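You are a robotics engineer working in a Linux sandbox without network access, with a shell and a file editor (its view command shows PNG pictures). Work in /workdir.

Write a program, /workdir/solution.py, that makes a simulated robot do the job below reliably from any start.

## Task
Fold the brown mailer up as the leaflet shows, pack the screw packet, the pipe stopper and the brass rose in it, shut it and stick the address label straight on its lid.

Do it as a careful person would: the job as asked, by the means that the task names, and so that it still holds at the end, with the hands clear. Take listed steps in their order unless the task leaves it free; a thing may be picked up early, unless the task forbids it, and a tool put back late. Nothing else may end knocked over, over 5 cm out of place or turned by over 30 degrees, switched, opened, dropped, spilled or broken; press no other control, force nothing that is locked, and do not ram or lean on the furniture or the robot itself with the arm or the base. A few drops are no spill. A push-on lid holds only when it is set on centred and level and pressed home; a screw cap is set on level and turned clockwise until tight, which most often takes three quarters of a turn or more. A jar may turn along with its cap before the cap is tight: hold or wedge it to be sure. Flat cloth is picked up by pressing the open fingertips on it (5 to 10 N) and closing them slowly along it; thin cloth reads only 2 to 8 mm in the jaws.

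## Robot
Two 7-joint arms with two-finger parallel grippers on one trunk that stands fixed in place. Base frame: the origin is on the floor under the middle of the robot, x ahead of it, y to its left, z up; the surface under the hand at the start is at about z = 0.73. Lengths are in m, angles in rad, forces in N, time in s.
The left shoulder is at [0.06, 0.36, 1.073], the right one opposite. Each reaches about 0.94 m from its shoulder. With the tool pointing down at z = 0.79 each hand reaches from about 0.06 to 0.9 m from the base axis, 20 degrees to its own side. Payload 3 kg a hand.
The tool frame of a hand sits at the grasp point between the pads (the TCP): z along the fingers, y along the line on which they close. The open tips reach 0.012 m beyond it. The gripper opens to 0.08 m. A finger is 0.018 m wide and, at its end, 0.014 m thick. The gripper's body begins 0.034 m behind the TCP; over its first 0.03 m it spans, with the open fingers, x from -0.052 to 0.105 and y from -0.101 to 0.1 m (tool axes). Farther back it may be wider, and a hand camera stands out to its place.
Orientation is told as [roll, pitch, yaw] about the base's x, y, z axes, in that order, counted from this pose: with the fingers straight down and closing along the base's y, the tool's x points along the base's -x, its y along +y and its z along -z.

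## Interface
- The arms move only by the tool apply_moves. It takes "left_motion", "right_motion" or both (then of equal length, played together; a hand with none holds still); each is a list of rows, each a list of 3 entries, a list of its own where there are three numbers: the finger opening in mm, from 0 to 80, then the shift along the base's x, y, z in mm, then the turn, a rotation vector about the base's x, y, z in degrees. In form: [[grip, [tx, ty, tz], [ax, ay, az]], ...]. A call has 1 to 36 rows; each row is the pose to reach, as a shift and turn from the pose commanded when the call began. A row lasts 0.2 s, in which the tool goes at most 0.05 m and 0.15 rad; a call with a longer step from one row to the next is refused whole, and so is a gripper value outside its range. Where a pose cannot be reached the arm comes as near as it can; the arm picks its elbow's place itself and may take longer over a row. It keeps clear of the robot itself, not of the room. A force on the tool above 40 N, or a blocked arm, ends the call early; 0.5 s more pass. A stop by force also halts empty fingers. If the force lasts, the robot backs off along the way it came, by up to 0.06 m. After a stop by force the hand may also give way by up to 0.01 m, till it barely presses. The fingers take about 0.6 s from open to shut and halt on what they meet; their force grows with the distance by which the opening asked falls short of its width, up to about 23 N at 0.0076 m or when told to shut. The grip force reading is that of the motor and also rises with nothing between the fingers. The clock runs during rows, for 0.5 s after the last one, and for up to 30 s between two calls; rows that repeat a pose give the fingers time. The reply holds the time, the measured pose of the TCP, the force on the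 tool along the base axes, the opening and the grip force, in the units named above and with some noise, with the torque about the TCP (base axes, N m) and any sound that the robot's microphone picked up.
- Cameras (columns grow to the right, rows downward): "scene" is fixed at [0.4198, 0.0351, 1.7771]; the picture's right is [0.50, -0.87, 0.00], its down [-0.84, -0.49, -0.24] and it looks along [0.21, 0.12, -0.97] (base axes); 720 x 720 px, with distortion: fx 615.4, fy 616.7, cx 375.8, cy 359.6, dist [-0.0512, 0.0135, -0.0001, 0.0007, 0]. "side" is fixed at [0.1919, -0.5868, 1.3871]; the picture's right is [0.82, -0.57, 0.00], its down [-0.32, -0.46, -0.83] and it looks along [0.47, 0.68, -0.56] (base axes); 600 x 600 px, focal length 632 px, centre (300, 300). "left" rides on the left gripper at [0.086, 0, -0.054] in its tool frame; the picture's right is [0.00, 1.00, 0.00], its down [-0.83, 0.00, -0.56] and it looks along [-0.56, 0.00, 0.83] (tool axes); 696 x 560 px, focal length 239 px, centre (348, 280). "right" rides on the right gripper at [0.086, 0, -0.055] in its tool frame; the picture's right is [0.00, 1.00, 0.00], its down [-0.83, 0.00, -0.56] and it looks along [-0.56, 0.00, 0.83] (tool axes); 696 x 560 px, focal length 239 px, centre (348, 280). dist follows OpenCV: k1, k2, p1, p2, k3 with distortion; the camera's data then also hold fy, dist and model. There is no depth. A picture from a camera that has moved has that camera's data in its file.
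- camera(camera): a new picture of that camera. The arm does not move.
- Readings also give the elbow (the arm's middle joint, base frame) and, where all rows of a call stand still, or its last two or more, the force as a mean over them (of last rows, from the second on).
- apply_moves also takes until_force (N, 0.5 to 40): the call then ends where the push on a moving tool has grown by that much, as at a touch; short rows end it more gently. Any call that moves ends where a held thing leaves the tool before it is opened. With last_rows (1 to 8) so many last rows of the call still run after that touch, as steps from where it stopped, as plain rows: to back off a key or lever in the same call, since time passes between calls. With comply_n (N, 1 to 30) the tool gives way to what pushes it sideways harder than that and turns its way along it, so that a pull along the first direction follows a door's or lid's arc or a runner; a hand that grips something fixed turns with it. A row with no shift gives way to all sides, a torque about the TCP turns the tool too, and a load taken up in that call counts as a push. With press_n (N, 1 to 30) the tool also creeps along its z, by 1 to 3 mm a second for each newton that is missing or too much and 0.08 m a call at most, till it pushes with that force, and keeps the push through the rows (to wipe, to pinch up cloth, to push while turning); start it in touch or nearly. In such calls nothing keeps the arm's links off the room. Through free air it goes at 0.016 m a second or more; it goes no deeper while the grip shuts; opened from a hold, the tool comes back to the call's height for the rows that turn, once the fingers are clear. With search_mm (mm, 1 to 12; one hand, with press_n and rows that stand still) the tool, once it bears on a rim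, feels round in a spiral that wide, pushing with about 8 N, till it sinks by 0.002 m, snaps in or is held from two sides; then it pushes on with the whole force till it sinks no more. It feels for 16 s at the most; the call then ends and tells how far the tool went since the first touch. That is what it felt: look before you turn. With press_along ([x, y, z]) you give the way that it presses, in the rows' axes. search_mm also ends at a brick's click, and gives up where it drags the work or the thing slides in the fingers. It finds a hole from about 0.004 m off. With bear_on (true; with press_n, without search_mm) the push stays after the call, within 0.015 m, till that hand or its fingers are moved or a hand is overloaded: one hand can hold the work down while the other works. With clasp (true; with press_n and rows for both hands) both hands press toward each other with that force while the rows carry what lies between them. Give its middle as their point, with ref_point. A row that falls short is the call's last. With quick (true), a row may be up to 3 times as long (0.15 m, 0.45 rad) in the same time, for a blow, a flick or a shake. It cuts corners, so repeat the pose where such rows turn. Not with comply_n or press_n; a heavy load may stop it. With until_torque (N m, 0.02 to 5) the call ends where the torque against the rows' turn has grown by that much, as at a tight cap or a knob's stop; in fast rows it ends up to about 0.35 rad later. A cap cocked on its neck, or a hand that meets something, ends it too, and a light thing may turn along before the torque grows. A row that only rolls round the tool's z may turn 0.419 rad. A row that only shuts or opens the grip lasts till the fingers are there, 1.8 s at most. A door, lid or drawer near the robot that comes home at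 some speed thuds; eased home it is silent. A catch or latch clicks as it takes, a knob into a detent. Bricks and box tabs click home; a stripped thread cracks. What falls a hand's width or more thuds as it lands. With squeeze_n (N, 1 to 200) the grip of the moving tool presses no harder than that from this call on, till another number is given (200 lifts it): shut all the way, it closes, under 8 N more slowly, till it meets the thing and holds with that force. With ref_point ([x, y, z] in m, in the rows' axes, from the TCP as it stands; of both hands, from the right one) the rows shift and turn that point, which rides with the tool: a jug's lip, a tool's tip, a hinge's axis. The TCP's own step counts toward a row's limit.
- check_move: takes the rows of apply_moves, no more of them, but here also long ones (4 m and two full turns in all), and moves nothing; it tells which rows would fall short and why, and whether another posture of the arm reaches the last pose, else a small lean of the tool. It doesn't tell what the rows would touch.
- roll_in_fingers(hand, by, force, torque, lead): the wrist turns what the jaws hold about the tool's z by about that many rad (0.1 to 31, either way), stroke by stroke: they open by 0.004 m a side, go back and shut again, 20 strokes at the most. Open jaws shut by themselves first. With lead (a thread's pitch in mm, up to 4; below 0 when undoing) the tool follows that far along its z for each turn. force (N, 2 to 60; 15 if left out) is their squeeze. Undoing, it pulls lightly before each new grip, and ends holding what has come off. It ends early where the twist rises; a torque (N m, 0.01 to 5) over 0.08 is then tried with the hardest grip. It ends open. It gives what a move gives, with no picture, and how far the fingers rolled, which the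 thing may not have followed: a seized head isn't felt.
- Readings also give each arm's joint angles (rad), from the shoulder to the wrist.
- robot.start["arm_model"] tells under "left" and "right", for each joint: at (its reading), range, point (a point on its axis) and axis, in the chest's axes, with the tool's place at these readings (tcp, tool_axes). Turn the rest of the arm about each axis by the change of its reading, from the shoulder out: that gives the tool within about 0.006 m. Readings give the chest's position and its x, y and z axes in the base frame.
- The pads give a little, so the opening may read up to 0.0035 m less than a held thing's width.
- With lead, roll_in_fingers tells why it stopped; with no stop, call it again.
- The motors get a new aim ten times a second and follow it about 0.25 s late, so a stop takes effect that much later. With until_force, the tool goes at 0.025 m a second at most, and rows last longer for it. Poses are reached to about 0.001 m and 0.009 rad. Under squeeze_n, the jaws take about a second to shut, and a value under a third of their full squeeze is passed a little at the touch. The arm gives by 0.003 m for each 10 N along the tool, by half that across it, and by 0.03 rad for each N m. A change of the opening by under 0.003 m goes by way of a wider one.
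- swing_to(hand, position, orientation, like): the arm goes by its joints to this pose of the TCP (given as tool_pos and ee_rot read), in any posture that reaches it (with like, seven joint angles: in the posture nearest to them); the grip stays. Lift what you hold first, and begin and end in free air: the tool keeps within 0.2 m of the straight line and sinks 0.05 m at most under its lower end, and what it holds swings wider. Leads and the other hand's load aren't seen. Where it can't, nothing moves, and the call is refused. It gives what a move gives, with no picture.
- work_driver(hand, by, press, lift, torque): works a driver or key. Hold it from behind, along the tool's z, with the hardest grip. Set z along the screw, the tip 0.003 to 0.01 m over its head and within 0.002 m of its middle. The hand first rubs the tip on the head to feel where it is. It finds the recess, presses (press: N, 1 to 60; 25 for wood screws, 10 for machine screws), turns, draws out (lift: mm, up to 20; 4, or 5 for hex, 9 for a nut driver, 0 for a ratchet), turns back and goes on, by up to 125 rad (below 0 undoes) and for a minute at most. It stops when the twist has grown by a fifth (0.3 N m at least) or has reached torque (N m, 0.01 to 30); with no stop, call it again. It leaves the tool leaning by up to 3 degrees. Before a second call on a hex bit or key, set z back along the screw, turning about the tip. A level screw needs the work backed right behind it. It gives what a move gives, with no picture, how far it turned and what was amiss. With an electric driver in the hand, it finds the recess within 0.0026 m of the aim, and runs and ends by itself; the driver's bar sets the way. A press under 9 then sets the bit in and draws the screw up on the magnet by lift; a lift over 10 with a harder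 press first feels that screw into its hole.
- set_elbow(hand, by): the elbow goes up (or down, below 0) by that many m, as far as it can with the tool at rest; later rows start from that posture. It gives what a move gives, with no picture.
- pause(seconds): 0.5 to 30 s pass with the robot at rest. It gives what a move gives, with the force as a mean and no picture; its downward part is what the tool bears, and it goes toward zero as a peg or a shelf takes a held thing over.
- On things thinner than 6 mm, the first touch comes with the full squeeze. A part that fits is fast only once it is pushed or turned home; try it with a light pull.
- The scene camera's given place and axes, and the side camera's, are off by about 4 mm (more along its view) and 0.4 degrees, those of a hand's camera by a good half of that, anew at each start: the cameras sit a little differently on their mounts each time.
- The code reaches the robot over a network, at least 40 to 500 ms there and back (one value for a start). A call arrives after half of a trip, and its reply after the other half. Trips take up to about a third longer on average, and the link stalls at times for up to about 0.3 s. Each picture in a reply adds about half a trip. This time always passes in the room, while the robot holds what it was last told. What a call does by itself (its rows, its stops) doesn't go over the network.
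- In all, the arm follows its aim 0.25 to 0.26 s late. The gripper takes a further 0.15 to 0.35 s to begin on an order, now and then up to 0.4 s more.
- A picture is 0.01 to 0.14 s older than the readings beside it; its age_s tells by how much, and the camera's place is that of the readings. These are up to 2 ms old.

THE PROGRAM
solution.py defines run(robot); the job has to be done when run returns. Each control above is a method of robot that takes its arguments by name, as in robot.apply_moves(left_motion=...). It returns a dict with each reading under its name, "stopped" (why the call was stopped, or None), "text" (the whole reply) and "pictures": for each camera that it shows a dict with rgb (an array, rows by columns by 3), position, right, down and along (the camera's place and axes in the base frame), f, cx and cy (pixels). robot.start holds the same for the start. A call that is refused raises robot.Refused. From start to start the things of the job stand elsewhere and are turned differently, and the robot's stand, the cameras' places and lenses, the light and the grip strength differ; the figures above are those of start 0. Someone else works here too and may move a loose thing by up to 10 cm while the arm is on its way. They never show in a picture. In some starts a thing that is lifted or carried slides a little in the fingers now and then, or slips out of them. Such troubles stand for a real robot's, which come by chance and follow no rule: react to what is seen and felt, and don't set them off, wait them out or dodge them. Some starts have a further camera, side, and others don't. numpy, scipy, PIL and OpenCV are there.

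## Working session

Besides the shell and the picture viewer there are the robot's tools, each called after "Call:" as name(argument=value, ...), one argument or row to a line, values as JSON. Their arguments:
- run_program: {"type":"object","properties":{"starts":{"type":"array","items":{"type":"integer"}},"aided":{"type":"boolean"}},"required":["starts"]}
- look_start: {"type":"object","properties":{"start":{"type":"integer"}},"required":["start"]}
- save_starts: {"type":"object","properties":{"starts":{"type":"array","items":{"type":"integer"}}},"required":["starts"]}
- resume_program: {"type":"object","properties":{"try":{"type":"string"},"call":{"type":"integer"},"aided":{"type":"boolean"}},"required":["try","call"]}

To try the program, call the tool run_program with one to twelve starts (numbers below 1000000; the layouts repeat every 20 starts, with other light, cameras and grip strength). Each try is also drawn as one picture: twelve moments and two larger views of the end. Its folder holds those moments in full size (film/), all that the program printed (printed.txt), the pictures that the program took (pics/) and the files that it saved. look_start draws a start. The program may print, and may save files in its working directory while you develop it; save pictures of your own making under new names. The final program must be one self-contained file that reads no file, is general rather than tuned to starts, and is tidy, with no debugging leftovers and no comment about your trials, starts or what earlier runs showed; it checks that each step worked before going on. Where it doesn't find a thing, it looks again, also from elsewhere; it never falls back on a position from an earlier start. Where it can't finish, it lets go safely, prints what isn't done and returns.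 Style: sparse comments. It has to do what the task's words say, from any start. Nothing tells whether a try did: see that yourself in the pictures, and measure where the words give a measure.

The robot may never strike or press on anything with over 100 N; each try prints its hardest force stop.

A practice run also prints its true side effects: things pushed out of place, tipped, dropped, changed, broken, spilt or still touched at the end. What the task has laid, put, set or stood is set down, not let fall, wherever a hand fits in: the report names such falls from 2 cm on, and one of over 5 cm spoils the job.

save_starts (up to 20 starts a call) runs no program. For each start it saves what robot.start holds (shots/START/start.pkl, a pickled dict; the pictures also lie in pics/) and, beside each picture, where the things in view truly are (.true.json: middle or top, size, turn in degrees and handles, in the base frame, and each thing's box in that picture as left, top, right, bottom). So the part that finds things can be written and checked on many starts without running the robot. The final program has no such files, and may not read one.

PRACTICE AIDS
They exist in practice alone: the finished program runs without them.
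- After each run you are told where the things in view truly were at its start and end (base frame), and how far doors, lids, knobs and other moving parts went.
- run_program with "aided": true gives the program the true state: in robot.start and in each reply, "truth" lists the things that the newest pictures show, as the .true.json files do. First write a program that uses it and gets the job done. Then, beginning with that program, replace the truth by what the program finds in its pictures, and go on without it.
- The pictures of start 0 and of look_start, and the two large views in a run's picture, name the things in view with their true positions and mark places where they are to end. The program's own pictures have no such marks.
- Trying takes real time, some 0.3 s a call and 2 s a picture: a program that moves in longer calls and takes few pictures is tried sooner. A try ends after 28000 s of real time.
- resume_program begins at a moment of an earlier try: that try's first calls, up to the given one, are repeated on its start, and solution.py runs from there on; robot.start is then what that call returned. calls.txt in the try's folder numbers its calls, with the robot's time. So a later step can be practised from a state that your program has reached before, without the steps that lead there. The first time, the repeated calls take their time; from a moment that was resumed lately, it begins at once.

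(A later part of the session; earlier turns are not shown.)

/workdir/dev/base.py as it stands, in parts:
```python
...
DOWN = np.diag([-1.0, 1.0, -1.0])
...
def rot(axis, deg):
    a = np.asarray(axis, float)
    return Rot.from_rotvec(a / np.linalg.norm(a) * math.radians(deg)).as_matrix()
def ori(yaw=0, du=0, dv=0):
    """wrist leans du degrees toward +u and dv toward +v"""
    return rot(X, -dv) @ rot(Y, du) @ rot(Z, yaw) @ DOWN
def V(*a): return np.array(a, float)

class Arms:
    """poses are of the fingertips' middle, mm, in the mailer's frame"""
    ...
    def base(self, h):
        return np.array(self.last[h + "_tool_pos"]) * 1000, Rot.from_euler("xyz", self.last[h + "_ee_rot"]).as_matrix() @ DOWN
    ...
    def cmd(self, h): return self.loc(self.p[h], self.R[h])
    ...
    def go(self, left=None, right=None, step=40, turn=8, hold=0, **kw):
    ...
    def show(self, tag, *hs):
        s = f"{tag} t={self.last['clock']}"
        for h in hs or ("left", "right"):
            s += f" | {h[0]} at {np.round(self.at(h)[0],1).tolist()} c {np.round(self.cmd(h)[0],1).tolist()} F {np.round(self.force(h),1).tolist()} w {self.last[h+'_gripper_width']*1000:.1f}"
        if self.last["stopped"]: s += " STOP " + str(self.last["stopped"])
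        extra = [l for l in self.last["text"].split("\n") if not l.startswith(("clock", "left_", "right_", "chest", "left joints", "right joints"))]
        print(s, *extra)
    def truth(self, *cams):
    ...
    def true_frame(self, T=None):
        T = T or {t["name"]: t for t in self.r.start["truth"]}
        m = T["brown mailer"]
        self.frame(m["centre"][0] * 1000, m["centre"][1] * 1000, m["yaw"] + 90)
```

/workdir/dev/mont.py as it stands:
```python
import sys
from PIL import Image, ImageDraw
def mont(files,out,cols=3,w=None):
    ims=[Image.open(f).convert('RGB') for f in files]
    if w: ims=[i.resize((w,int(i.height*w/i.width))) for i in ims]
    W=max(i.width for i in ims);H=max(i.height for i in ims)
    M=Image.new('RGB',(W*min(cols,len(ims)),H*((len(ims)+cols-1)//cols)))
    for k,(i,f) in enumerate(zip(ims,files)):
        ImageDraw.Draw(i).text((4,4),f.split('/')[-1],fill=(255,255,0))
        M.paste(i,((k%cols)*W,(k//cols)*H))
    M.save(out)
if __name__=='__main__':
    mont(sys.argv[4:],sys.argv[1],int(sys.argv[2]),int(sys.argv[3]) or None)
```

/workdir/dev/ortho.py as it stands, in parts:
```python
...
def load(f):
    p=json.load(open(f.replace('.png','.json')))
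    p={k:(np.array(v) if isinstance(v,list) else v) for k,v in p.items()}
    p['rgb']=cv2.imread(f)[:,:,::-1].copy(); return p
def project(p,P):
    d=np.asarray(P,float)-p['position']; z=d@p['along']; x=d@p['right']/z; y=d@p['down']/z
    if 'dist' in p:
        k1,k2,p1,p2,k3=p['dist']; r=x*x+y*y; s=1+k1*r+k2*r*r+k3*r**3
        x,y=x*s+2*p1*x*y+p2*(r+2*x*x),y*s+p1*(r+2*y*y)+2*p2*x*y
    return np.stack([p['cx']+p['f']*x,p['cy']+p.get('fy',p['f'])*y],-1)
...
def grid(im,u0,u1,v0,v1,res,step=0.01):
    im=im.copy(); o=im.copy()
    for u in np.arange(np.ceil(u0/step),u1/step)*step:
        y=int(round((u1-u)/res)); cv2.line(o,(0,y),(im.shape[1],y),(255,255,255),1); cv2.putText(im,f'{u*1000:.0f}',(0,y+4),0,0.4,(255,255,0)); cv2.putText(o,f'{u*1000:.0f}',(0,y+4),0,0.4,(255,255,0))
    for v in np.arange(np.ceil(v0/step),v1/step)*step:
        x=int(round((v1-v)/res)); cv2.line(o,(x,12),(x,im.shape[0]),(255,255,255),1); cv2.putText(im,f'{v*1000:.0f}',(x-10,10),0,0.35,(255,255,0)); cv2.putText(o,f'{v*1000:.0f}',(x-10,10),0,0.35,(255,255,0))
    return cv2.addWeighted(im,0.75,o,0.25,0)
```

View /workdir/dev/a.png

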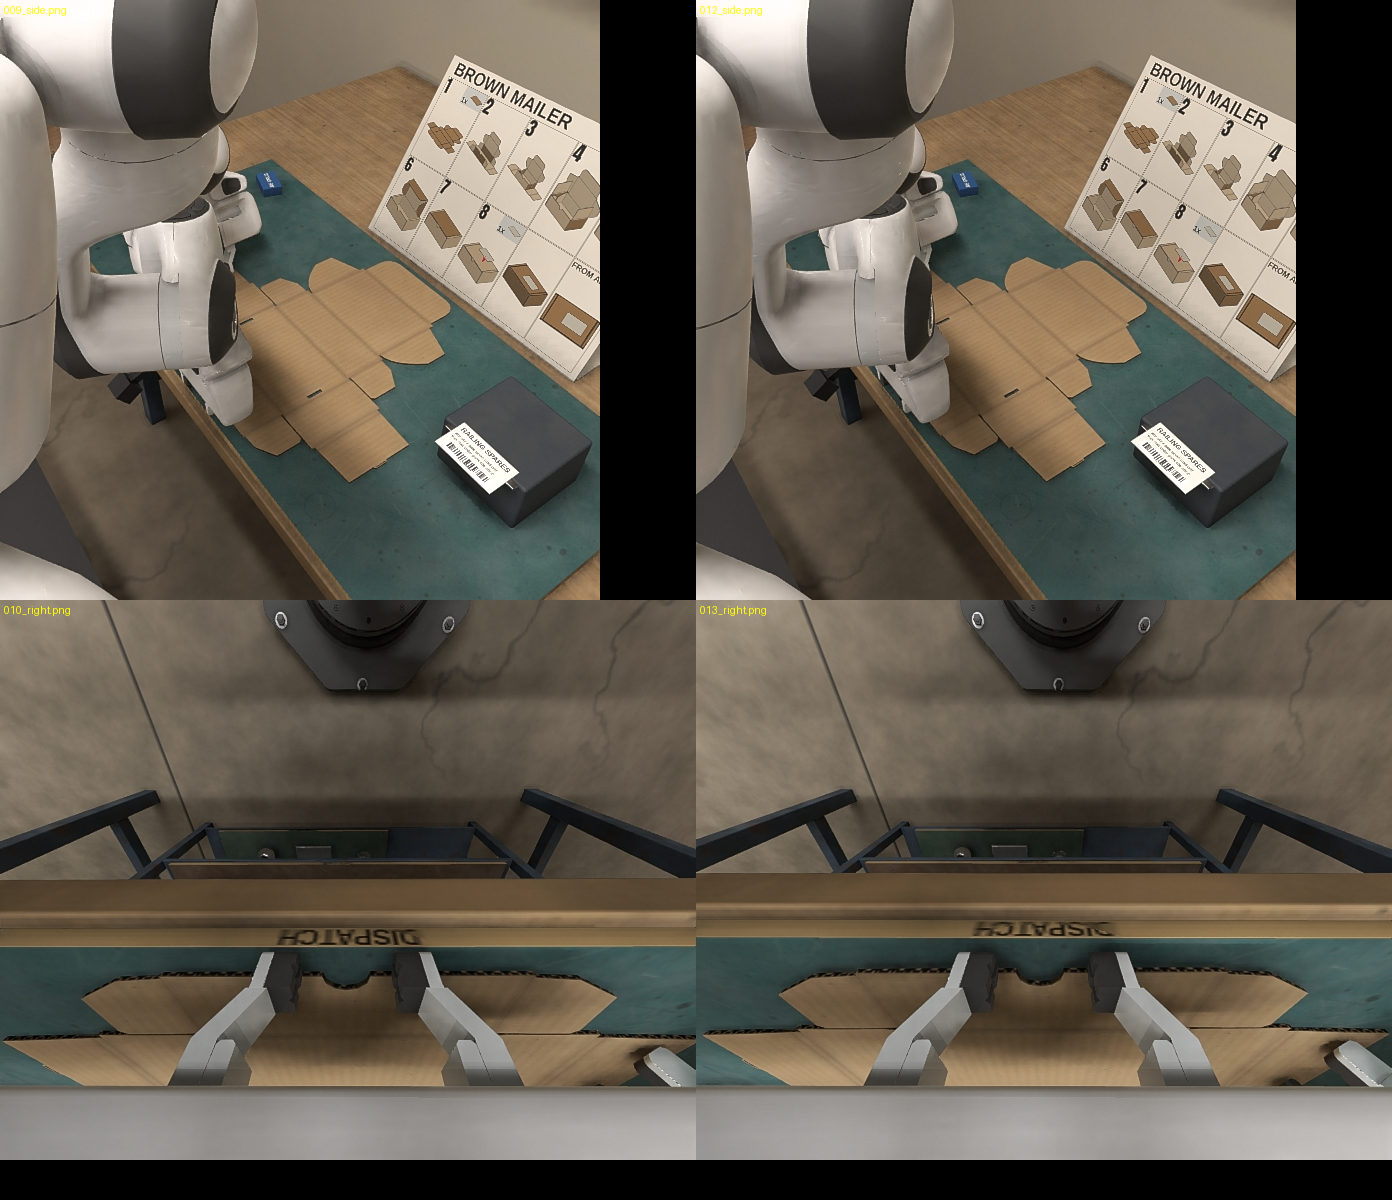

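```bash
cd /workdir; python3 - <<'E'
s=open('dev/base.py').read()
s=s.replace('''s += " STOP " + str(self.last["stopped"])''','''s += " STOP " + str(self.last["stopped"])[11:90]''')
s=s.replace('''"left joints", "right joints"))]''','''"left joints", "right joints", "stop"))]''')
open('dev/base.py','w').write(s)
E
cat > dev/e2.py <<'E'
def run(robot):
    A = Arms(robot); A.true_frame()
    A.go(left=(V(70, 30, 80), ori(-90, 0, 0), 70), right=(V(-130, -80, 80), ori(0), 40))
    A.go(left=(V(70, 0, 60), ori(-180, 10, 0), 70), right=(V(-130, 0, 60), ori(0), 40))
    A.go(left=(V(70, 0, 8),), right=(V(-124, 0, 6),), hold=1); A.show("pre")
    A.go(left=[(None,)] * 10, press_n=25, press_along=[0, 0, -1], bear_on=True); A.show("hold", "left")
    for pre, st in ((0.7, 1.5), (1.5, 1.5), (1.5, 4)):
        A.go(right=[(V(-126, 0, 10),), (V(-124, 0, 1.0),)], step=4, hold=2); A.show("up")
        A.go(right=(V(-112, 0, 1.0),), until_force=2.5, step=0.6); A.show("edge")
        p = A.cmd("right")[0]
        A.go(right=(p + V(pre, 0, 0),), hold=2); A.show("pre")
        pts = [(p + V(pre + 59 * (1 - math.cos(a)), 0, 59 * math.sin(a)),) for a in np.arange(st / 59, 0.5, st / 59)]
        A.go(right=pts); A.show("lift")
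        T = A.truth("right")
        if T["brown mailer front wall"]["now"] > 15: break
E
cat dev/base.py dev/e2.py > solution.py
```

```text
(no output)
```

Call:
run_program(
  starts=[7],
  aided=true,
)

```text
start 7: the program ran to its end; ended at 44 s after 19 calls; force stops 0; side effects: parcel front is still touched; parcel back is still touched; picture: runs/004_start7/film.png
truly, at the start (base frame, m): brown mailer middle [0.488, -0.04, 0.743], turned -90.0 degrees; screw packet middle [0.705, 0.31, 0.75], turned 72.0 degrees; brown mailer inside top [0.492, -0.04, 0.745], turned -90.0 degrees; pipe stopper middle [0.501, 0.304, 0.75], turned 102.0 degrees; brass rose middle [0.595, 0.252, 0.75], turned -63.0 degrees; address label middle [0.543, -0.34, 0.817], turned -90.0 degrees; label feeder middle [0.604, -0.34, 0.779], turned -90.0 degrees; brown mailer right back ear middle [0.568, -0.147, 0.743], turned to 0.0 degrees (shut 90.0, open 0.0); brown mailer right lid wing middle [0.649, -0.138, 0.743], turned to 0.0 degrees (shut 90.0, open 0.0); brown mailer right inner wall middle [0.488, -0.223, 0.743], turned to -0.0 degrees (shut 90.0, open 0.0); brown mailer right wall top middle [0.488, -0.191, 0.743], turned to -0.0 degrees (shut 90.0, open 0.0); brown mailer right outer wall middle [0.488, -0.158, 0.743], turned to 0.0 degrees (shut 90.0, open 0.0); brown mailer back wall middle [0.569, -0.04, 0.743], turned to -0.0 degrees (shut 90.0, open 0.0); brown mailer lid middle [0.648, -0.04, 0.743], turned to -0.0 degrees (shut 90.0, open 0.0); brown mailer left inner wall middle [0.488, 0.143, 0.743], turned to -0.0 degrees (shut 90.0, open 0.0); teal job board middle [0.563, -0.04, 0.736], turned -90.0 degrees
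truly, at the end (base frame, m): brown mailer middle [0.493, -0.042, 0.751], turned -90.0 degrees; screw packet middle [0.705, 0.31, 0.75], turned 72.0 degrees; brown mailer inside top [0.497, -0.042, 0.752], turned -90.0 degrees; pipe stopper middle [0.501, 0.304, 0.75], turned 102.0 degrees; brass rose middle [0.595, 0.252, 0.75], turned -63.0 degrees; address label middle [0.543, -0.34, 0.817], turned -90.0 degrees; brown mailer back wall middle [0.573, -0.043, 0.743], turned to 8.1 degrees (shut 90.0, open 0.0); teal job board middle [0.563, -0.04, 0.736], turned -90.0 degrees; brown mailer front wall middle [0.413, -0.042, 0.764], turned to 3.4 degrees (shut 90.0, open 0.0); brown mailer lid middle [0.653, -0.043, 0.743], turned to 0.1 degrees (shut 90.0, open 0.0); brown mailer right back ear middle [0.572, -0.15, 0.744], turned to 0.1 degrees (shut 90.0, open 0.0); brown mailer left back ear middle [0.572, 0.065, 0.744], turned to 0.1 degrees (shut 90.0, open 0.0); brown mailer left front ear middle [0.414, 0.065, 0.764], turned to 0.0 degrees (shut 90.0, open 0.0); brown mailer right front ear middle [0.414, -0.15, 0.764], turned to -0.0 degrees (shut 90.0, open 0.0); brown mailer right lid wing middle [0.653, -0.141, 0.744], turned to 0.2 degrees (shut 90.0, open 0.0); brown mailer left lid wing middle [0.653, 0.056, 0.744], turned to 0.2 degrees (shut 90.0, open 0.0)
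truly, parts that move: brown mailer right back ear turns from 90 (shut) to 0 (open) degrees: 0 at the start, 0 to 0.1 on the way, 0.1 at the end; brown mailer right lid wing turns from 90 (shut) to 0 (open) degrees: 0 at the start, 0 to 0.2 on the way, 0.2 at the end; brown mailer right inner wall turns from 90 (shut) to 0 (open) degrees: -0 at the start, -0 to -0 on the way, -0 at the end; brown mailer right wall top turns from 90 (shut) to 0 (open) degrees: -0 at the start, -0 to -0 on the way, -0 at the end; brown mailer right outer wall turns from 90 (shut) to 0 (open) degrees: 0 at the start, 0 to 0 on the way, 0 at the end; brown mailer back wall turns from 90 (shut) to 0 (open) degrees: -0 at the start, -0 to 8.1 on the way, 8.1 at the end; brown mailer lid turns from 90 (shut) to 0 (open) degrees: -0 at the start, -0 to 0.1 on the way, 0.1 at the end; brown mailer left inner wall turns from 90 (shut) to 0 (open) degrees: -0 at the start, -0 to -0 on the way, -0 at the end
5, 4.4] c [71.9, -2.1, -3.2] F [-6.4, 4.2, 26.1] w 70.2
up t=12.0 | l at [71.7, -1.6, 4.4] c [71.9, -2.1, -3.2] F [-6.5, 3.6, 24.8] w 70.2 | r at [-124.0, -0.2, 1.1] c [-124.0, 0.0, 1.0] F [0.6, 0.5, 0.7] w 39.8
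edge t=15.8 | l at [72.0, -1.8, 4.4] c [71.9, -2.1, -3.2] F [-5.1, 4.6, 25.0] w 70.2 | r at [-117.5, 0.5, 1.8] c [-117.4, 0.6, 1.6] F [-0.5, -0.6, 0.6] w 39.8 STOP row 16 (right hand): the force on the tool changed by as much as was asked; the
pre t=17.0 | l at [72.1, -1.9, 4.4] c [71.9, -2.1, -3.2] F [-4.7, 3.6, 25.3] w 70.2 | r at [-117.0, 0.3, 1.3] c [-116.7, 0.6, 1.6] F [-2.6, -0.5, -0.5] w 39.8
lift t=21.6 | l at [72.3, -2.3, 4.4] c [71.9, -2.1, -3.2] F [-4.0, 3.7, 24.0] w 70.2 | r at [-109.0, -0.3, 28.3] c [-110.0, 0.6, 29.0] F [-0.6, -0.5, -0.1] w 39.8
   T: bw=0 fw=0 lbe=0 lfe=0 llw=0 l=0 rbe=0 rfe=0 rlw=0 box [2.0, -2.0, 2.0] yaw 0.0 tilt 0
up t=24.8 | l at [72.5, -2.4, 4.4] c [71.9, -2.1, -3.2] F [-2.9, 3.0, 24.3] w 70.2 | r at [-124.2, -0.6, 1.0] c [-124.0, 0.0, 1.0] F [-0.3, -0.1, 0.6] w 39.8
edge t=27.3 | l at [72.6, -2.5, 4.4] c [71.9, -2.1, -3.2] F [-3.4, 2.7, 25.2] w 70.2 | r at [-118.2, -1.4, 0.4] c [-118.3, -1.5, 0.6] F [0.4, 0.8, -0.7] w 39.8 STOP row 10 (right hand): the force on the tool changed by as much as was asked; the
pre t=28.6 | l at [72.6, -2.6, 4.4] c [71.9, -2.1, -3.2] F [-2.0, 2.8, 24.3] w 70.2 | r at [-116.8, -1.4, 0.3] c [-116.8, -1.5, 0.6] F [0.1, 0.1, -0.2] w 39.8
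lift t=33.0 | l at [72.7, -2.7, 4.4] c [71.9, -2.1, -3.2] F [-2.0, 2.4, 23.1] w 70.2 | r at [-111.3, -0.3, 28.0] c [-110.0, -1.5, 28.0] F [0.2, 0.4, -0.2] w 39.8
   T: bw=0 fw=0 lbe=0 lfe=0 llw=0 l=0 rbe=0 rfe=-0 rlw=0 box [3.0, -2.0, 2.0] yaw 0.0 tilt 0
up t=36.2 | l at [72.8, -2.8, 4.4] c [71.9, -2.1, -3.2] F [-3.5, 3.8, 25.9] w 70.2 | r at [-124.0, 1.0, 0.9] c [-124.0, 0.0, 1.0] F [-0.3, 0.5, -0.4] w 39.8
edge t=40.2 | l at [73.3, -2.8, 4.4] c [71.9, -2.1, -3.2] F [-3.3, 3.3, 26.2] w 70.2 | r at [-116.5, 1.0, 1.2] c [-116.5, 1.1, 1.2] F [-0.1, -0.4, 0.0] w 39.8 STOP row 17 (right hand): the force on the tool changed by as much as was asked; the
pre t=41.4 | l at [73.3, -2.8, 4.4] c [71.9, -2.1, -3.2] F [-2.7, 2.9, 25.8] w 70.2 | r at [-116.1, 0.7, 1.3] c [-115.0, 1.1, 1.2] F [-3.0, 0.6, 0.4] w 39.8
lift t=43.4 | l at [74.2, -2.9, 4.3] c [71.9, -2.1, -3.2] F [-0.1, 2.1, 23.4] w 70.2 | r at [-112.7, 0.3, 26.3] c [-108.5, 1.1, 28.2] F [-11.6, -1.4, 0.7] w 40.1
   T: bw=8 fw=3 lbe=0 lfe=0 llw=0 l=0 rbe=0 rfe=-0 rlw=0 box [5.0, -2.0, 9.0] yaw 0.0 tilt 8
```

```bash
cd /workdir; cat > dev/e2.py <<'E'
def run(robot):
    A = Arms(robot); A.true_frame()
    A.go(left=(V(70, 30, 80), ori(-90, 0, 0), 70), right=(V(-130, -80, 80), ori(0), 40))
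    A.go(left=(V(25, 0, 60), ori(-180, 20, 0), 70), right=(V(-130, 0, 60), ori(0), 40))
    A.go(left=(V(25, 0, 9),), right=(V(-125, 0, 6),), hold=1); A.show("pre")
    A.go(left=[(None,)] * 6, press_n=20, press_along=[0, 0, -1], bear_on=True); A.show("hold", "left")
    A.go(right=[(V(-124, 0, 1.0),)], step=4, hold=1); A.show("up")
    pre = 3
    p = V(-119.5, 0, 1.0)
    A.go(right=(p + V(pre, 0, 0),), step=2, hold=2); A.show("pre")
    def arc(a, pre=0, low=0): 
        a = math.radians(a)
        return (p + V(pre + 59 * (1 - math.cos(a)), 0, 59 * math.sin(a) - low),)
    A.go(right=[arc(a, pre) for a in range(3, 16, 3)], hold=2); A.show("lift"); A.truth("right")
    A.go(right=[arc(a, pre) for a in range(18, 31, 3)], hold=2); A.show("lift"); A.truth("right")
    A.go(right=[arc(a, pre * (50 - a) / 20, (a - 30) / 3) for a in range(35, 51, 5)], hold=2); A.show("lift"); A.truth("right")
    for top in (70, 90, 110, 130):
        if top <= 90:
            A.go(right=arc(top, 0, 10), step=5, hold=4)
        else:
            A.go(right=(V(-51.4 - 10.5 + 42 * math.tan(math.radians(top - 90)) * (1 if top < 120 else 38 / 42), 0, 43.5 if top < 120 else 39.5),), step=5, hold=4)
        A.show("push", "right"); A.truth("right")
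        q = A.cmd("right")[0]
        A.go(right=(V(-122, 0, q[2]),), step=8, hold=2); A.truth("right")
    robot.pause(seconds=20); A.truth("right")
    robot.pause(seconds=30); A.truth("right", "side")
E
cat dev/base.py dev/e2.py > solution.py
```

```text
(no output)
```

Call:
run_program(
  starts=[7],
  aided=true,
)

```text
start 7: the program ran to its end; ended at 94 s after 33 calls; force stops 0; side effects: parcel is still touched; picture: runs/005_start7/film.png
truly, at the start (base frame, m): brown mailer middle [0.488, -0.04, 0.743], turned -90.0 degrees; screw packet middle [0.705, 0.31, 0.75], turned 72.0 degrees; brown mailer inside top [0.492, -0.04, 0.745], turned -90.0 degrees; pipe stopper middle [0.501, 0.304, 0.75], turned 102.0 degrees; brass rose middle [0.595, 0.252, 0.75], turned -63.0 degrees; address label middle [0.543, -0.34, 0.817], turned -90.0 degrees; label feeder middle [0.604, -0.34, 0.779], turned -90.0 degrees; brown mailer right back ear middle [0.568, -0.147, 0.743], turned to 0.0 degrees (shut 90.0, open 0.0); brown mailer right lid wing middle [0.649, -0.138, 0.743], turned to 0.0 degrees (shut 90.0, open 0.0); brown mailer right inner wall middle [0.488, -0.223, 0.743], turned to -0.0 degrees (shut 90.0, open 0.0); brown mailer right wall top middle [0.488, -0.191, 0.743], turned to -0.0 degrees (shut 90.0, open 0.0); brown mailer right outer wall middle [0.488, -0.158, 0.743], turned to 0.0 degrees (shut 90.0, open 0.0); brown mailer back wall middle [0.569, -0.04, 0.743], turned to -0.0 degrees (shut 90.0, open 0.0); brown mailer lid middle [0.648, -0.04, 0.743], turned to -0.0 degrees (shut 90.0, open 0.0); brown mailer left inner wall middle [0.488, 0.143, 0.743], turned to -0.0 degrees (shut 90.0, open 0.0);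 teal job board middle [0.563, -0.04, 0.736], turned -90.0 degrees
truly, at the end (base frame, m): brown mailer middle [0.49, -0.041, 0.743], turned -90.0 degrees; screw packet middle [0.705, 0.31, 0.75], turned 72.0 degrees; brown mailer inside top [0.494, -0.041, 0.745], turned -90.0 degrees; pipe stopper middle [0.501, 0.304, 0.75], turned 102.0 degrees; brass rose middle [0.595, 0.252, 0.75], turned -63.0 degrees; address label middle [0.543, -0.34, 0.817], turned -90.0 degrees; teal job board middle [0.563, -0.04, 0.736], turned -90.0 degrees; brown mailer back wall middle [0.571, -0.041, 0.743], turned to 0.0 degrees (shut 90.0, open 0.0); brown mailer front wall middle [0.409, -0.041, 0.744], turned to 0.5 degrees (shut 90.0, open 0.0); brown mailer right back ear middle [0.57, -0.149, 0.743], turned to 0.0 degrees (shut 90.0, open 0.0); brown mailer left back ear middle [0.57, 0.066, 0.743], turned to 0.0 degrees (shut 90.0, open 0.0); brown mailer right outer wall middle [0.49, -0.159, 0.743], turned to 0.0 degrees (shut 90.0, open 0.0); brown mailer left outer wall middle [0.49, 0.077, 0.743], turned to 0.0 degrees (shut 90.0, open 0.0); brown mailer lid middle [0.651, -0.042, 0.743], turned to -0.0 degrees (shut 90.0, open 0.0); brown mailer right front ear middle [0.41, -0.149, 0.744], turned to -0.0 degrees (shut 90.0, open 0.0); brown mailer right wall top middle [0.49, -0.192, 0.744], turned to -0.0 degrees (shut 90.0, open 0.0)
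truly, parts that move: brown mailer right back ear turns from 90 (shut) to 0 (open) degrees: 0 at the start, 0 to 0 on the way, 0 at the end; brown mailer right lid wing turns from 90 (shut) to 0 (open) degrees: 0 at the start, 0 to 0 on the way, 0 at the end; brown mailer right inner wall turns from 90 (shut) to 0 (open) degrees: -0 at the start, -0 to -0 on the way, -0 at the end; brown mailer right wall top turns from 90 (shut) to 0 (open) degrees: -0 at the start, -0 to -0 on the way, -0 at the end; brown mailer right outer wall turns from 90 (shut) to 0 (open) degrees: 0 at the start, 0 to 0 on the way, 0 at the end; brown mailer back wall turns from 90 (shut) to 0 (open) degrees: -0 at the start, -0 to -0 on the way, 0 at the end; brown mailer lid turns from 90 (shut) to 0 (open) degrees: -0 at the start, -0 to -0 on the way, -0 at the end; brown mailer left inner wall turns from 90 (shut) to 0 (open) degrees: -0 at the start, -0 to -0 on the way, -0 at the end
 yaw 0.0 tilt 0
lift t=16.6 | l at [26.5, -1.3, 6.0] c [25.3, -1.8, 0.4] F [-2.7, 2.3, 19.3] w 70.3 | r at [-108.9, -0.2, 30.3] c [-108.6, 0.0, 30.5] F [-0.1, -0.4, 1.0] w 40.0
   T: bw=0 fw=1 lbe=0 lfe=0 low=0 l=-0 rbe=0 rfe=0 row=0 box [2.0, -1.0, 1.0] yaw 0.0 tilt 0
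lift t=17.9 | l at [26.6, -1.3, 6.0] c [25.3, -1.8, 0.4] F [-2.3, 1.8, 17.7] w 70.3 | r at [-108.0, -0.2, 31.6] c [-98.4, 0.0, 39.5] F [-0.5, -0.3, -0.8] w 40.0 right hand out of reach, approached as far as the arm can: row 2 (row 2: the arm would meet the other arm; short by 0.005 m and 0.0 rad)
   T: bw=0 fw=1 lbe=0 lfe=0 low=0 l=-0 rbe=0 rfe=0 row=0 box [2.0, -1.0, 1.0] yaw 0.0 tilt 0
push t=18.9 | r at [-108.0, -0.2, 31.6] c [-80.7, 0.0, 46.4] F [-0.7, -0.1, 0.3] w 40.0 right hand out of reach, approached as far as the arm can: row 1 (row 1: the arm would meet the other arm; short by 0.005 m and 0.0 rad)
   T: bw=0 fw=1 lbe=0 lfe=0 low=0 l=-0 rbe=0 rfe=0 row=0 box [2.0, -1.0, 1.0] yaw 0.0 tilt 0
   T: bw=0 fw=1 lbe=0 lfe=0 low=0 l=-0 rbe=0 rfe=0 row=0 box [2.0, -1.0, 1.0] yaw 0.0 tilt 0
push t=24.2 | r at [-108.3, -0.7, 34.3] c [-60.5, 0.0, 50.0] F [-0.7, -0.1, 0.4] w 40.0 right hand out of reach, approached as far as the arm can: row 10 (row 10: the arm would meet the other arm; short by 0.006 m and 0.0 rad)
   T: bw=0 fw=1 lbe=0 lfe=0 low=0 l=-0 rbe=0 rfe=0 row=0 box [2.0, -1.0, 1.0] yaw 0.0 tilt 0
   T: bw=0 fw=1 lbe=0 lfe=0 low=0 l=-0 rbe=0 rfe=0 row=0 box [2.0, -1.0, 1.0] yaw 0.0 tilt 0
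push t=30.6 | r at [-107.7, 0.1, 28.8] c [-46.6, 0.0, 43.5] F [0.2, -1.3, 0.1] w 40.0 right hand out of reach, approached as far as the arm can: row 14 (row 14: the arm would meet the other arm; short by 0.004 m and 0.0 rad)
   T: bw=0 fw=1 lbe=0 lfe=0 low=0 l=-0 rbe=0 rfe=0 row=0 box [2.0, -1.0, 1.0] yaw 0.0 tilt 0
   T: bw=0 fw=1 lbe=0 low=0 l=-0 rbe=0 rfe=0 row=0 rwt=-0 box [2.0, -1.0, 1.0] yaw 0.0 tilt 0
push t=38.0 | r at [-108.1, 0.4, 25.4] c [-30.0, 0.0, 39.5] F [-0.3, -0.1, 0.4] w 40.0 right hand out of reach, approached as far as the arm can: row 17 (row 17: the arm would meet the other arm; short by 0.008 m and 0.0 rad)
   T: bw=0 fw=1 lbe=0 lfe=0 low=0 l=-0 rbe=0 rfe=0 row=0 box [2.0, -1.0, 1.0] yaw 0.0 tilt 0
   T: bw=0 fw=1 lbe=0 low=0 l=-0 rbe=0 rfe=0 row=0 rwt=-0 box [2.0, -1.0, 1.0] yaw 0.0 tilt 0
   T: bw=0 fw=0 lbe=0 low=0 l=-0 rbe=0 rfe=-0 row=0 rwt=-0 box [2.0, -1.0, 1.0] yaw 0.0 tilt 0
   T: bw=0 fw=0 lbe=0 low=0 l=-0 rbe=0 rfe=-0 row=0 rwt=-0 box [2.0, -1.0, 1.0] yaw 0.0 tilt 0
```

```bash
cd /workdir; head -8 runs/005_start7/printed.txt; P=runs/005_start7/pics;  python3 dev/mont.py dev/a.png 2 0 $(ls $P/*side.png | tail -1) $(ls $P/*right.png | sed -n 2p)
```

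```text
pre t=7.5 | l at [24.8, -0.2, 9.0] c [25.0, 0.0, 9.0] F [-0.1, 0.7, -0.3] w 70.3 | r at [-125.2, -1.2, 4.5] c [-125.0, 0.0, 6.0] F [-0.3, -0.4, 0.1] w 39.8
hold t=9.3 | l at [25.3, -0.9, 5.9] c [25.3, -1.8, 0.4] F [-5.7, 5.9, 20.6] w 70.3
up t=10.6 | l at [25.4, -1.0, 5.9] c [25.3, -1.8, 0.4] F [-4.9, 4.9, 19.7] w 70.3 | r at [-124.4, 0.3, 0.9] c [-124.0, 0.0, 1.0] F [-0.4, -0.3, 0.2] w 39.8
pre t=12.4 | l at [26.1, -1.1, 6.0] c [25.3, -1.8, 0.4] F [-3.7, 3.0, 19.8] w 70.3 | r at [-118.2, -0.4, 0.5] c [-116.5, 0.0, 1.0] F [-2.9, -0.4, 1.0] w 40.4
lift t=14.4 | l at [26.5, -1.2, 6.0] c [25.3, -1.8, 0.4] F [-2.4, 2.2, 18.8] w 70.3 | r at [-114.7, 0.2, 16.0] c [-114.5, 0.0, 16.3] F [-0.9, -0.3, -0.2] w 40.0
   T: bw=0 fw=1 lbe=0 lfe=0 low=0 l=-0 rbe=0 rfe=0 row=0 box [1.0, -1.0, 1.0] yaw 0.0 tilt 0
lift t=16.6 | l at [26.5, -1.3, 6.0] c [25.3, -1.8, 0.4] F [-2.7, 2.3, 19.3] w 70.3 | r at [-108.9, -0.2, 30.3] c [-108.6, 0.0, 30.5] F [-0.1, -0.4, 1.0] w 40.0
   T: bw=0 fw=1 lbe=0 lfe=0 low=0 l=-0 rbe=0 rfe=0 row=0 box [2.0, -1.0, 1.0] yaw 0.0 tilt 0
```

View /workdir/dev/a.png

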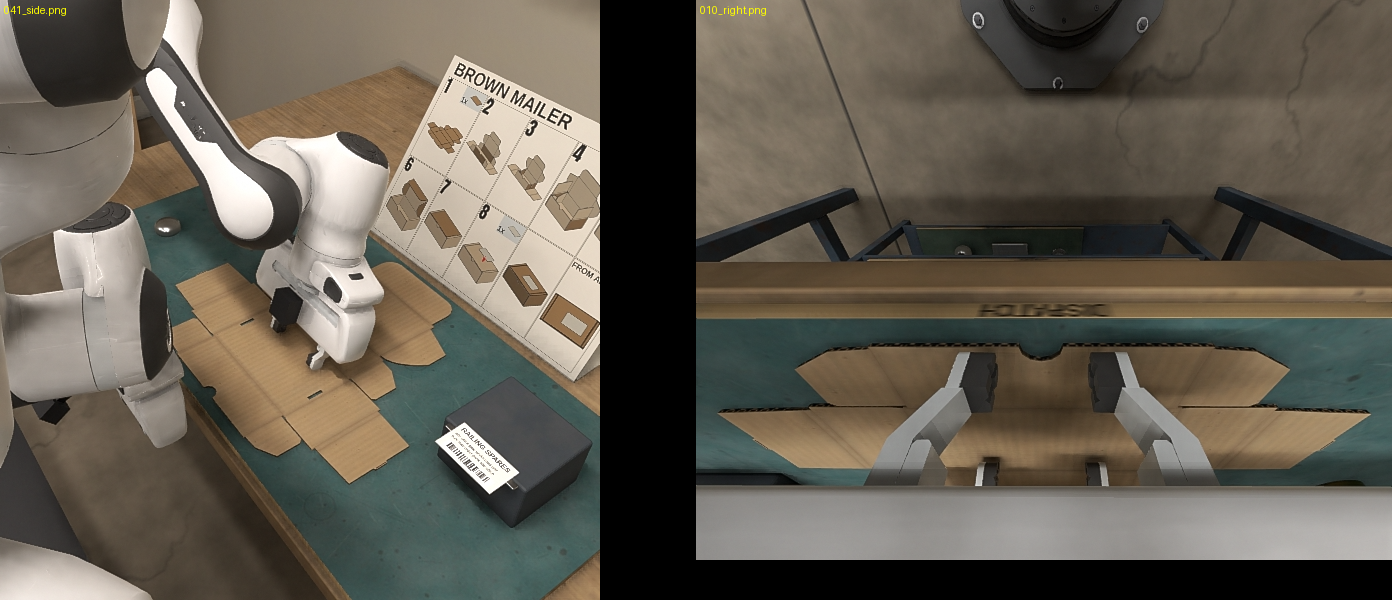

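```bash
cd /workdir; python3 - <<'E'
from PIL import Image
a=Image.open('runs/005_start7/pics/041_side.png').crop((200,180,440,400)).resize((840,770),Image.LANCZOS)
b=Image.open('shots/0/pics/000_side.png').crop((290,60,510,260)).resize((840,770),Image.LANCZOS)
M=Image.new('RGB',(1680,770));M.paste(a,(0,0));M.paste(b,(840,0));M.save('dev/a.png')
E
```

```text
(no output)
```

View /workdir/dev/a.png

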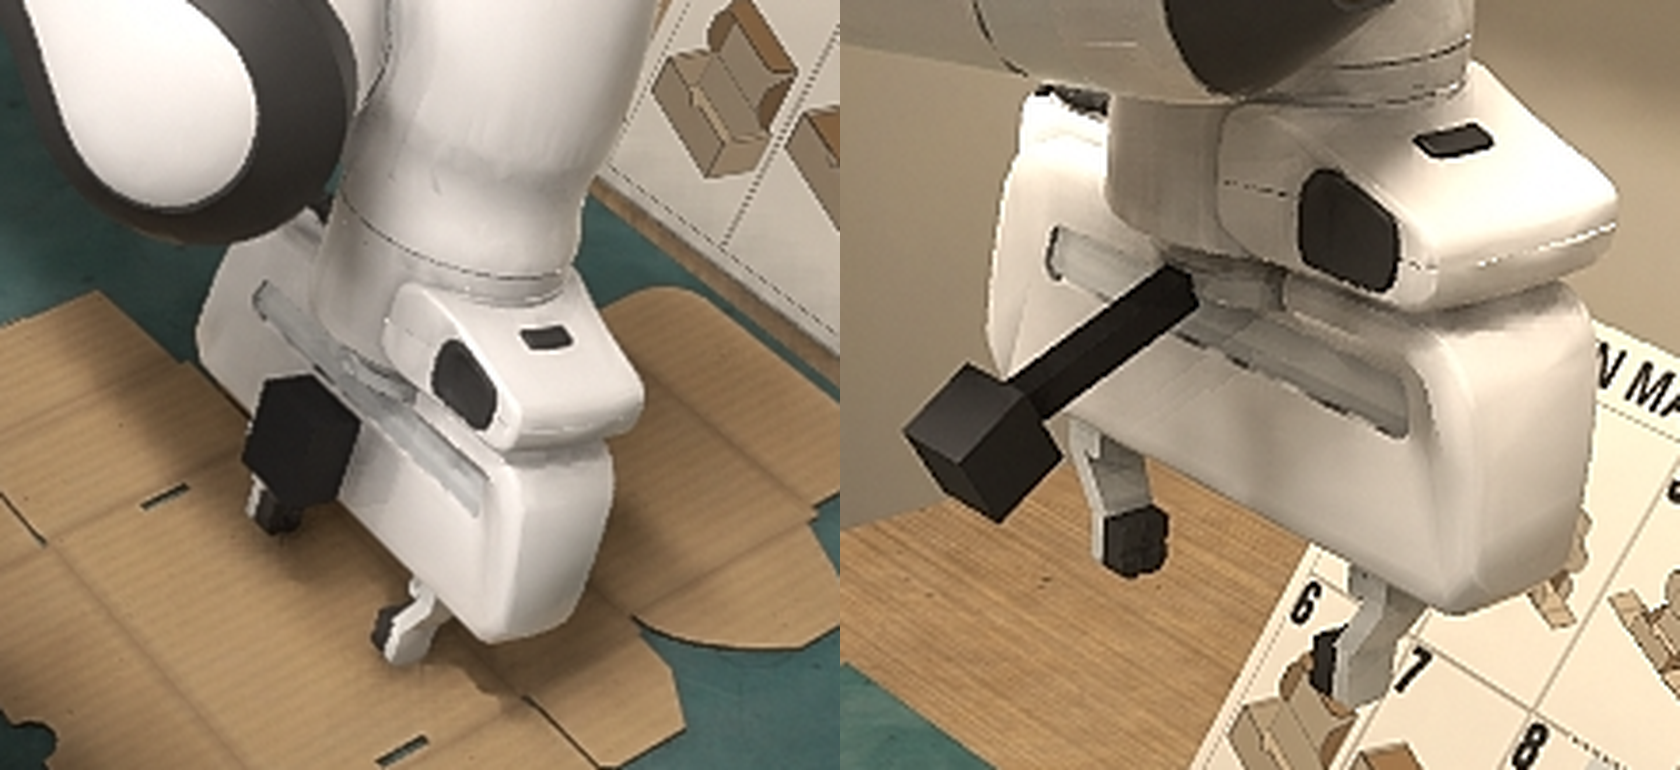

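View /workdir/runs/005_start7/film.png

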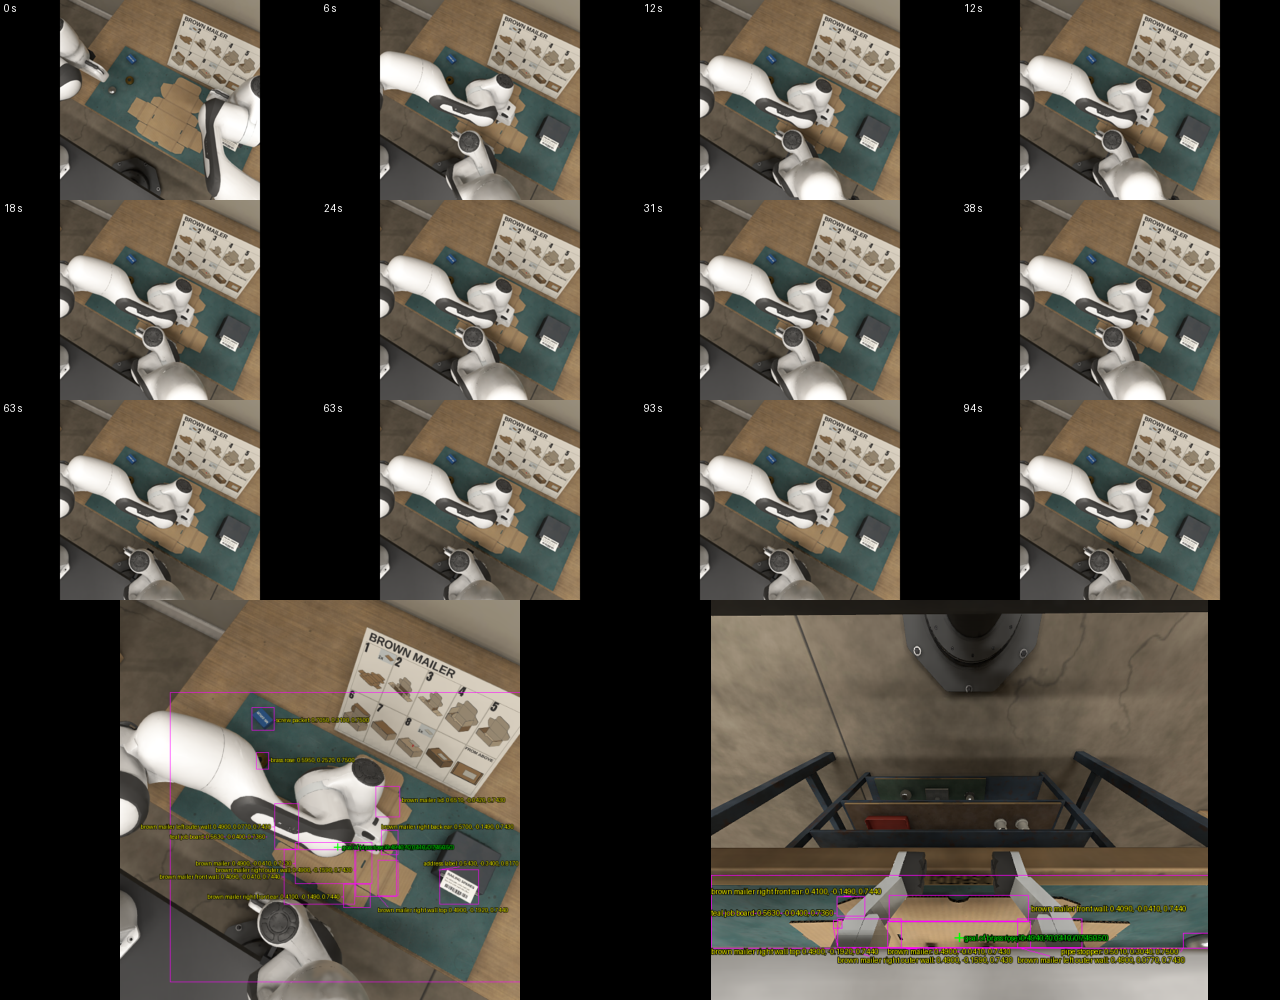

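```bash
cd /workdir; cat > dev/e3.py <<'E'
def run(robot):
    A = Arms(robot); A.true_frame()
    # left camera looks along -v, level
    RL = rot(X, -56) @ rot(Z, 90) @ DOWN
    RL = rot(X, -56) @ rot(Z, -90) @ DOWN
    RL2 = rot(X, -90 + 34) @ rot(Z, 90) @ DOWN
    look = RL @ V(-0.56, 0, 0.83); print(look)
    RL = rot(X, -56) @ rot(Z, -90) @ DOWN
    A.go(left=(V(0, 160, 200), RL, 80), right=(V(0, -10, 300), ori(0), 30))
    out = []
    for yaw, g in ((0, 30), (45, 30), (90, 30), (90, 0), (180, 0)):
        A.go(right=(V(0, 0, 290), ori(yaw), g), hold=3); A.show("p")
        robot.camera(camera="left")
        out.append(A.base("right"))
    pickle.dump(out, open("hand.pkl", "wb"))
E
cat dev/base.py dev/e3.py > solution.py
```

```text
(no output)
```

Call:
run_program(
  starts=[7],
  aided=true,
)

```text
start 7: the program ran to its end; ended at 16 s after 11 calls; force stops 0; side effects: none; picture: runs/006_start7/film.png
truly, at the start (base frame, m): brown mailer middle [0.488, -0.04, 0.743], turned -90.0 degrees; screw packet middle [0.705, 0.31, 0.75], turned 72.0 degrees; brown mailer inside top [0.492, -0.04, 0.745], turned -90.0 degrees; pipe stopper middle [0.501, 0.304, 0.75], turned 102.0 degrees; brass rose middle [0.595, 0.252, 0.75], turned -63.0 degrees; address label middle [0.543, -0.34, 0.817], turned -90.0 degrees; label feeder middle [0.604, -0.34, 0.779], turned -90.0 degrees; brown mailer right back ear middle [0.568, -0.147, 0.743], turned to 0.0 degrees (shut 90.0, open 0.0); brown mailer right lid wing middle [0.649, -0.138, 0.743], turned to 0.0 degrees (shut 90.0, open 0.0); brown mailer right inner wall middle [0.488, -0.223, 0.743], turned to -0.0 degrees (shut 90.0, open 0.0); brown mailer right wall top middle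 [0.488, -0.191, 0.743], turned to -0.0 degrees (shut 90.0, open 0.0); brown mailer right outer wall middle [0.488, -0.158, 0.743], turned to 0.0 degrees (shut 90.0, open 0.0); brown mailer back wall middle [0.569, -0.04, 0.743], turned to -0.0 degrees (shut 90.0, open 0.0); brown mailer lid middle [0.648, -0.04, 0.743], turned to -0.0 degrees (shut 90.0, open 0.0); brown mailer left inner wall middle [0.488, 0.143, 0.743], turned to -0.0 degrees (shut 90.0, open 0.0); teal job board middle [0.563, -0.04, 0.736], turned -90.0 degrees
truly, at the end (base frame, m): brown mailer middle [0.488, -0.04, 0.743], turned -90.0 degrees; screw packet middle [0.705, 0.31, 0.75], turned 72.0 degrees; brown mailer inside top [0.492, -0.04, 0.745], turned -90.0 degrees; pipe stopper middle [0.501, 0.304, 0.75], turned 102.0 degrees; brass rose middle [0.595, 0.252, 0.75], turned -63.0 degrees; address label middle [0.543, -0.34, 0.817], turned -90.0 degrees; brown mailer left inner wall middle [0.488, 0.143, 0.743], turned to -0.0 degrees (shut 90.0, open 0.0); brown mailer left wall top middle [0.488, 0.111, 0.743], turned to -0.0 degrees (shut 90.0, open 0.0); brown mailer left outer wall middle [0.488, 0.078, 0.743], turned to 0.0 degrees (shut 90.0, open 0.0); brown mailer left front ear middle [0.408, 0.067, 0.743], turned to -0.0 degrees (shut 90.0, open 0.0); brown mailer left back ear middle [0.568, 0.067, 0.743], turned to 0.0 degrees (shut 90.0, open 0.0); brown mailer left lid wing middle [0.649, 0.058, 0.743], turned to 0.0 degrees (shut 90.0, open 0.0); brown mailer front wall middle [0.407, -0.04, 0.743], turned to 0.0 degrees (shut 90.0, open 0.0); brown mailer back wall middle [0.569, -0.04, 0.743], turned to -0.0 degrees (shut 90.0, open 0.0); teal job board middle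 [0.563, -0.04, 0.736], turned -90.0 degrees; brown mailer lid middle [0.648, -0.04, 0.743], turned to -0.0 degrees (shut 90.0, open 0.0)
truly, parts that move: brown mailer right back ear turns from 90 (shut) to 0 (open) degrees: 0 at the start, 0 to 0 on the way, 0 at the end; brown mailer right lid wing turns from 90 (shut) to 0 (open) degrees: 0 at the start, 0 to 0 on the way, 0 at the end; brown mailer right inner wall turns from 90 (shut) to 0 (open) degrees: -0 at the start, -0 to -0 on the way, -0 at the end; brown mailer right wall top turns from 90 (shut) to 0 (open) degrees: -0 at the start, -0 to -0 on the way, -0 at the end; brown mailer right outer wall turns from 90 (shut) to 0 (open) degrees: 0 at the start, 0 to 0 on the way, 0 at the end; brown mailer back wall turns from 90 (shut) to 0 (open) degrees: -0 at the start, -0 to -0 on the way, -0 at the end; brown mailer lid turns from 90 (shut) to 0 (open) degrees: -0 at the start, -0 to -0 on the way, -0 at the end; brown mailer left inner wall turns from 90 (shut) to 0 (open) degrees: -0 at the start, -0 to -0 on the way, -0 at the end
[ 1.24344979e-16 -1.00124921e+00  1.30930750e-04]
p t=4.8 | l at [-0.4, 160.5, 199.5] c [0.0, 160.0, 200.0] F [-0.1, -0.4, -0.5] w 80.1 | r at [-0.2, 0.0, 289.8] c [0.0, 0.0, 290.0] F [0.2, 0.4, -0.3] w 30.3
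p t=7.4 | l at [-0.4, 160.6, 199.5] c [0.0, 160.0, 200.0] F [-0.3, -0.6, -0.3] w 80.1 | r at [-0.2, -0.4, 290.7] c [0.0, 0.0, 290.0] F [0.3, -0.1, 0.1] w 30.3
p t=10.0 | l at [-0.4, 160.6, 199.5] c [0.0, 160.0, 200.0] F [0.5, 0.0, -0.9] w 80.1 | r at [-0.2, -0.4, 290.2] c [0.0, 0.0, 290.0] F [0.3, 0.9, -0.5] w 30.3
p t=12.1 | l at [-0.4, 160.6, 199.5] c [0.0, 160.0, 200.0] F [0.4, 0.8, -0.4] w 80.1 | r at [-0.1, -0.4, 290.2] c [0.0, 0.0, 290.0] F [0.1, -0.4, -0.3] w 0.3
p t=15.9 | l at [-0.3, 160.6, 199.5] c [0.0, 160.0, 200.0] F [0.2, 0.7, 0.6] w 80.1 | r at [0.1, -0.5, 289.9] c [0.0, 0.0, 290.0] F [-0.4, 0.1, -0.7] w 0.3
```

```bash
cd /workdir; ls runs/006_start7; python3 - <<'E'
import sys,glob,pickle; sys.path.insert(0,'dev')
from ortho import *
fs=sorted(glob.glob('runs/006_start7/pics/*left.png'))[1:]
H=pickle.load(open('runs/006_start7/hand.pkl','rb'))
ims=[]
for k in (0,1,2,3):
    p=load(fs[k]); c=H[k][0]/1000
    res=0.0003
    a=np.arange(-0.125,0.125,res); b=np.arange(0.14,-0.03,-res)
    B,Aa=np.meshgrid(b,a,indexing='ij')
    q=project(p,np.stack([c[0]+Aa,c[1]+0*Aa,c[2]+B],-1)).astype(np.float32)-0.5
    im=cv2.remap(p['rgb'],q[...,0],q[...,1],cv2.INTER_CUBIC)
    im=(255*(im/255.)**0.6).astype(np.uint8)
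    ims.append(grid(im,-0.03,0.14,-0.125,0.125,res))
cv2.imwrite('dev/a.png',np.vstack([np.hstack(ims[:2]),np.hstack(ims[2:])])[:,:,::-1])
E
```

```text
calls.txt
film
film.png
hand.pkl
pics
printed.txt
solution.py
```

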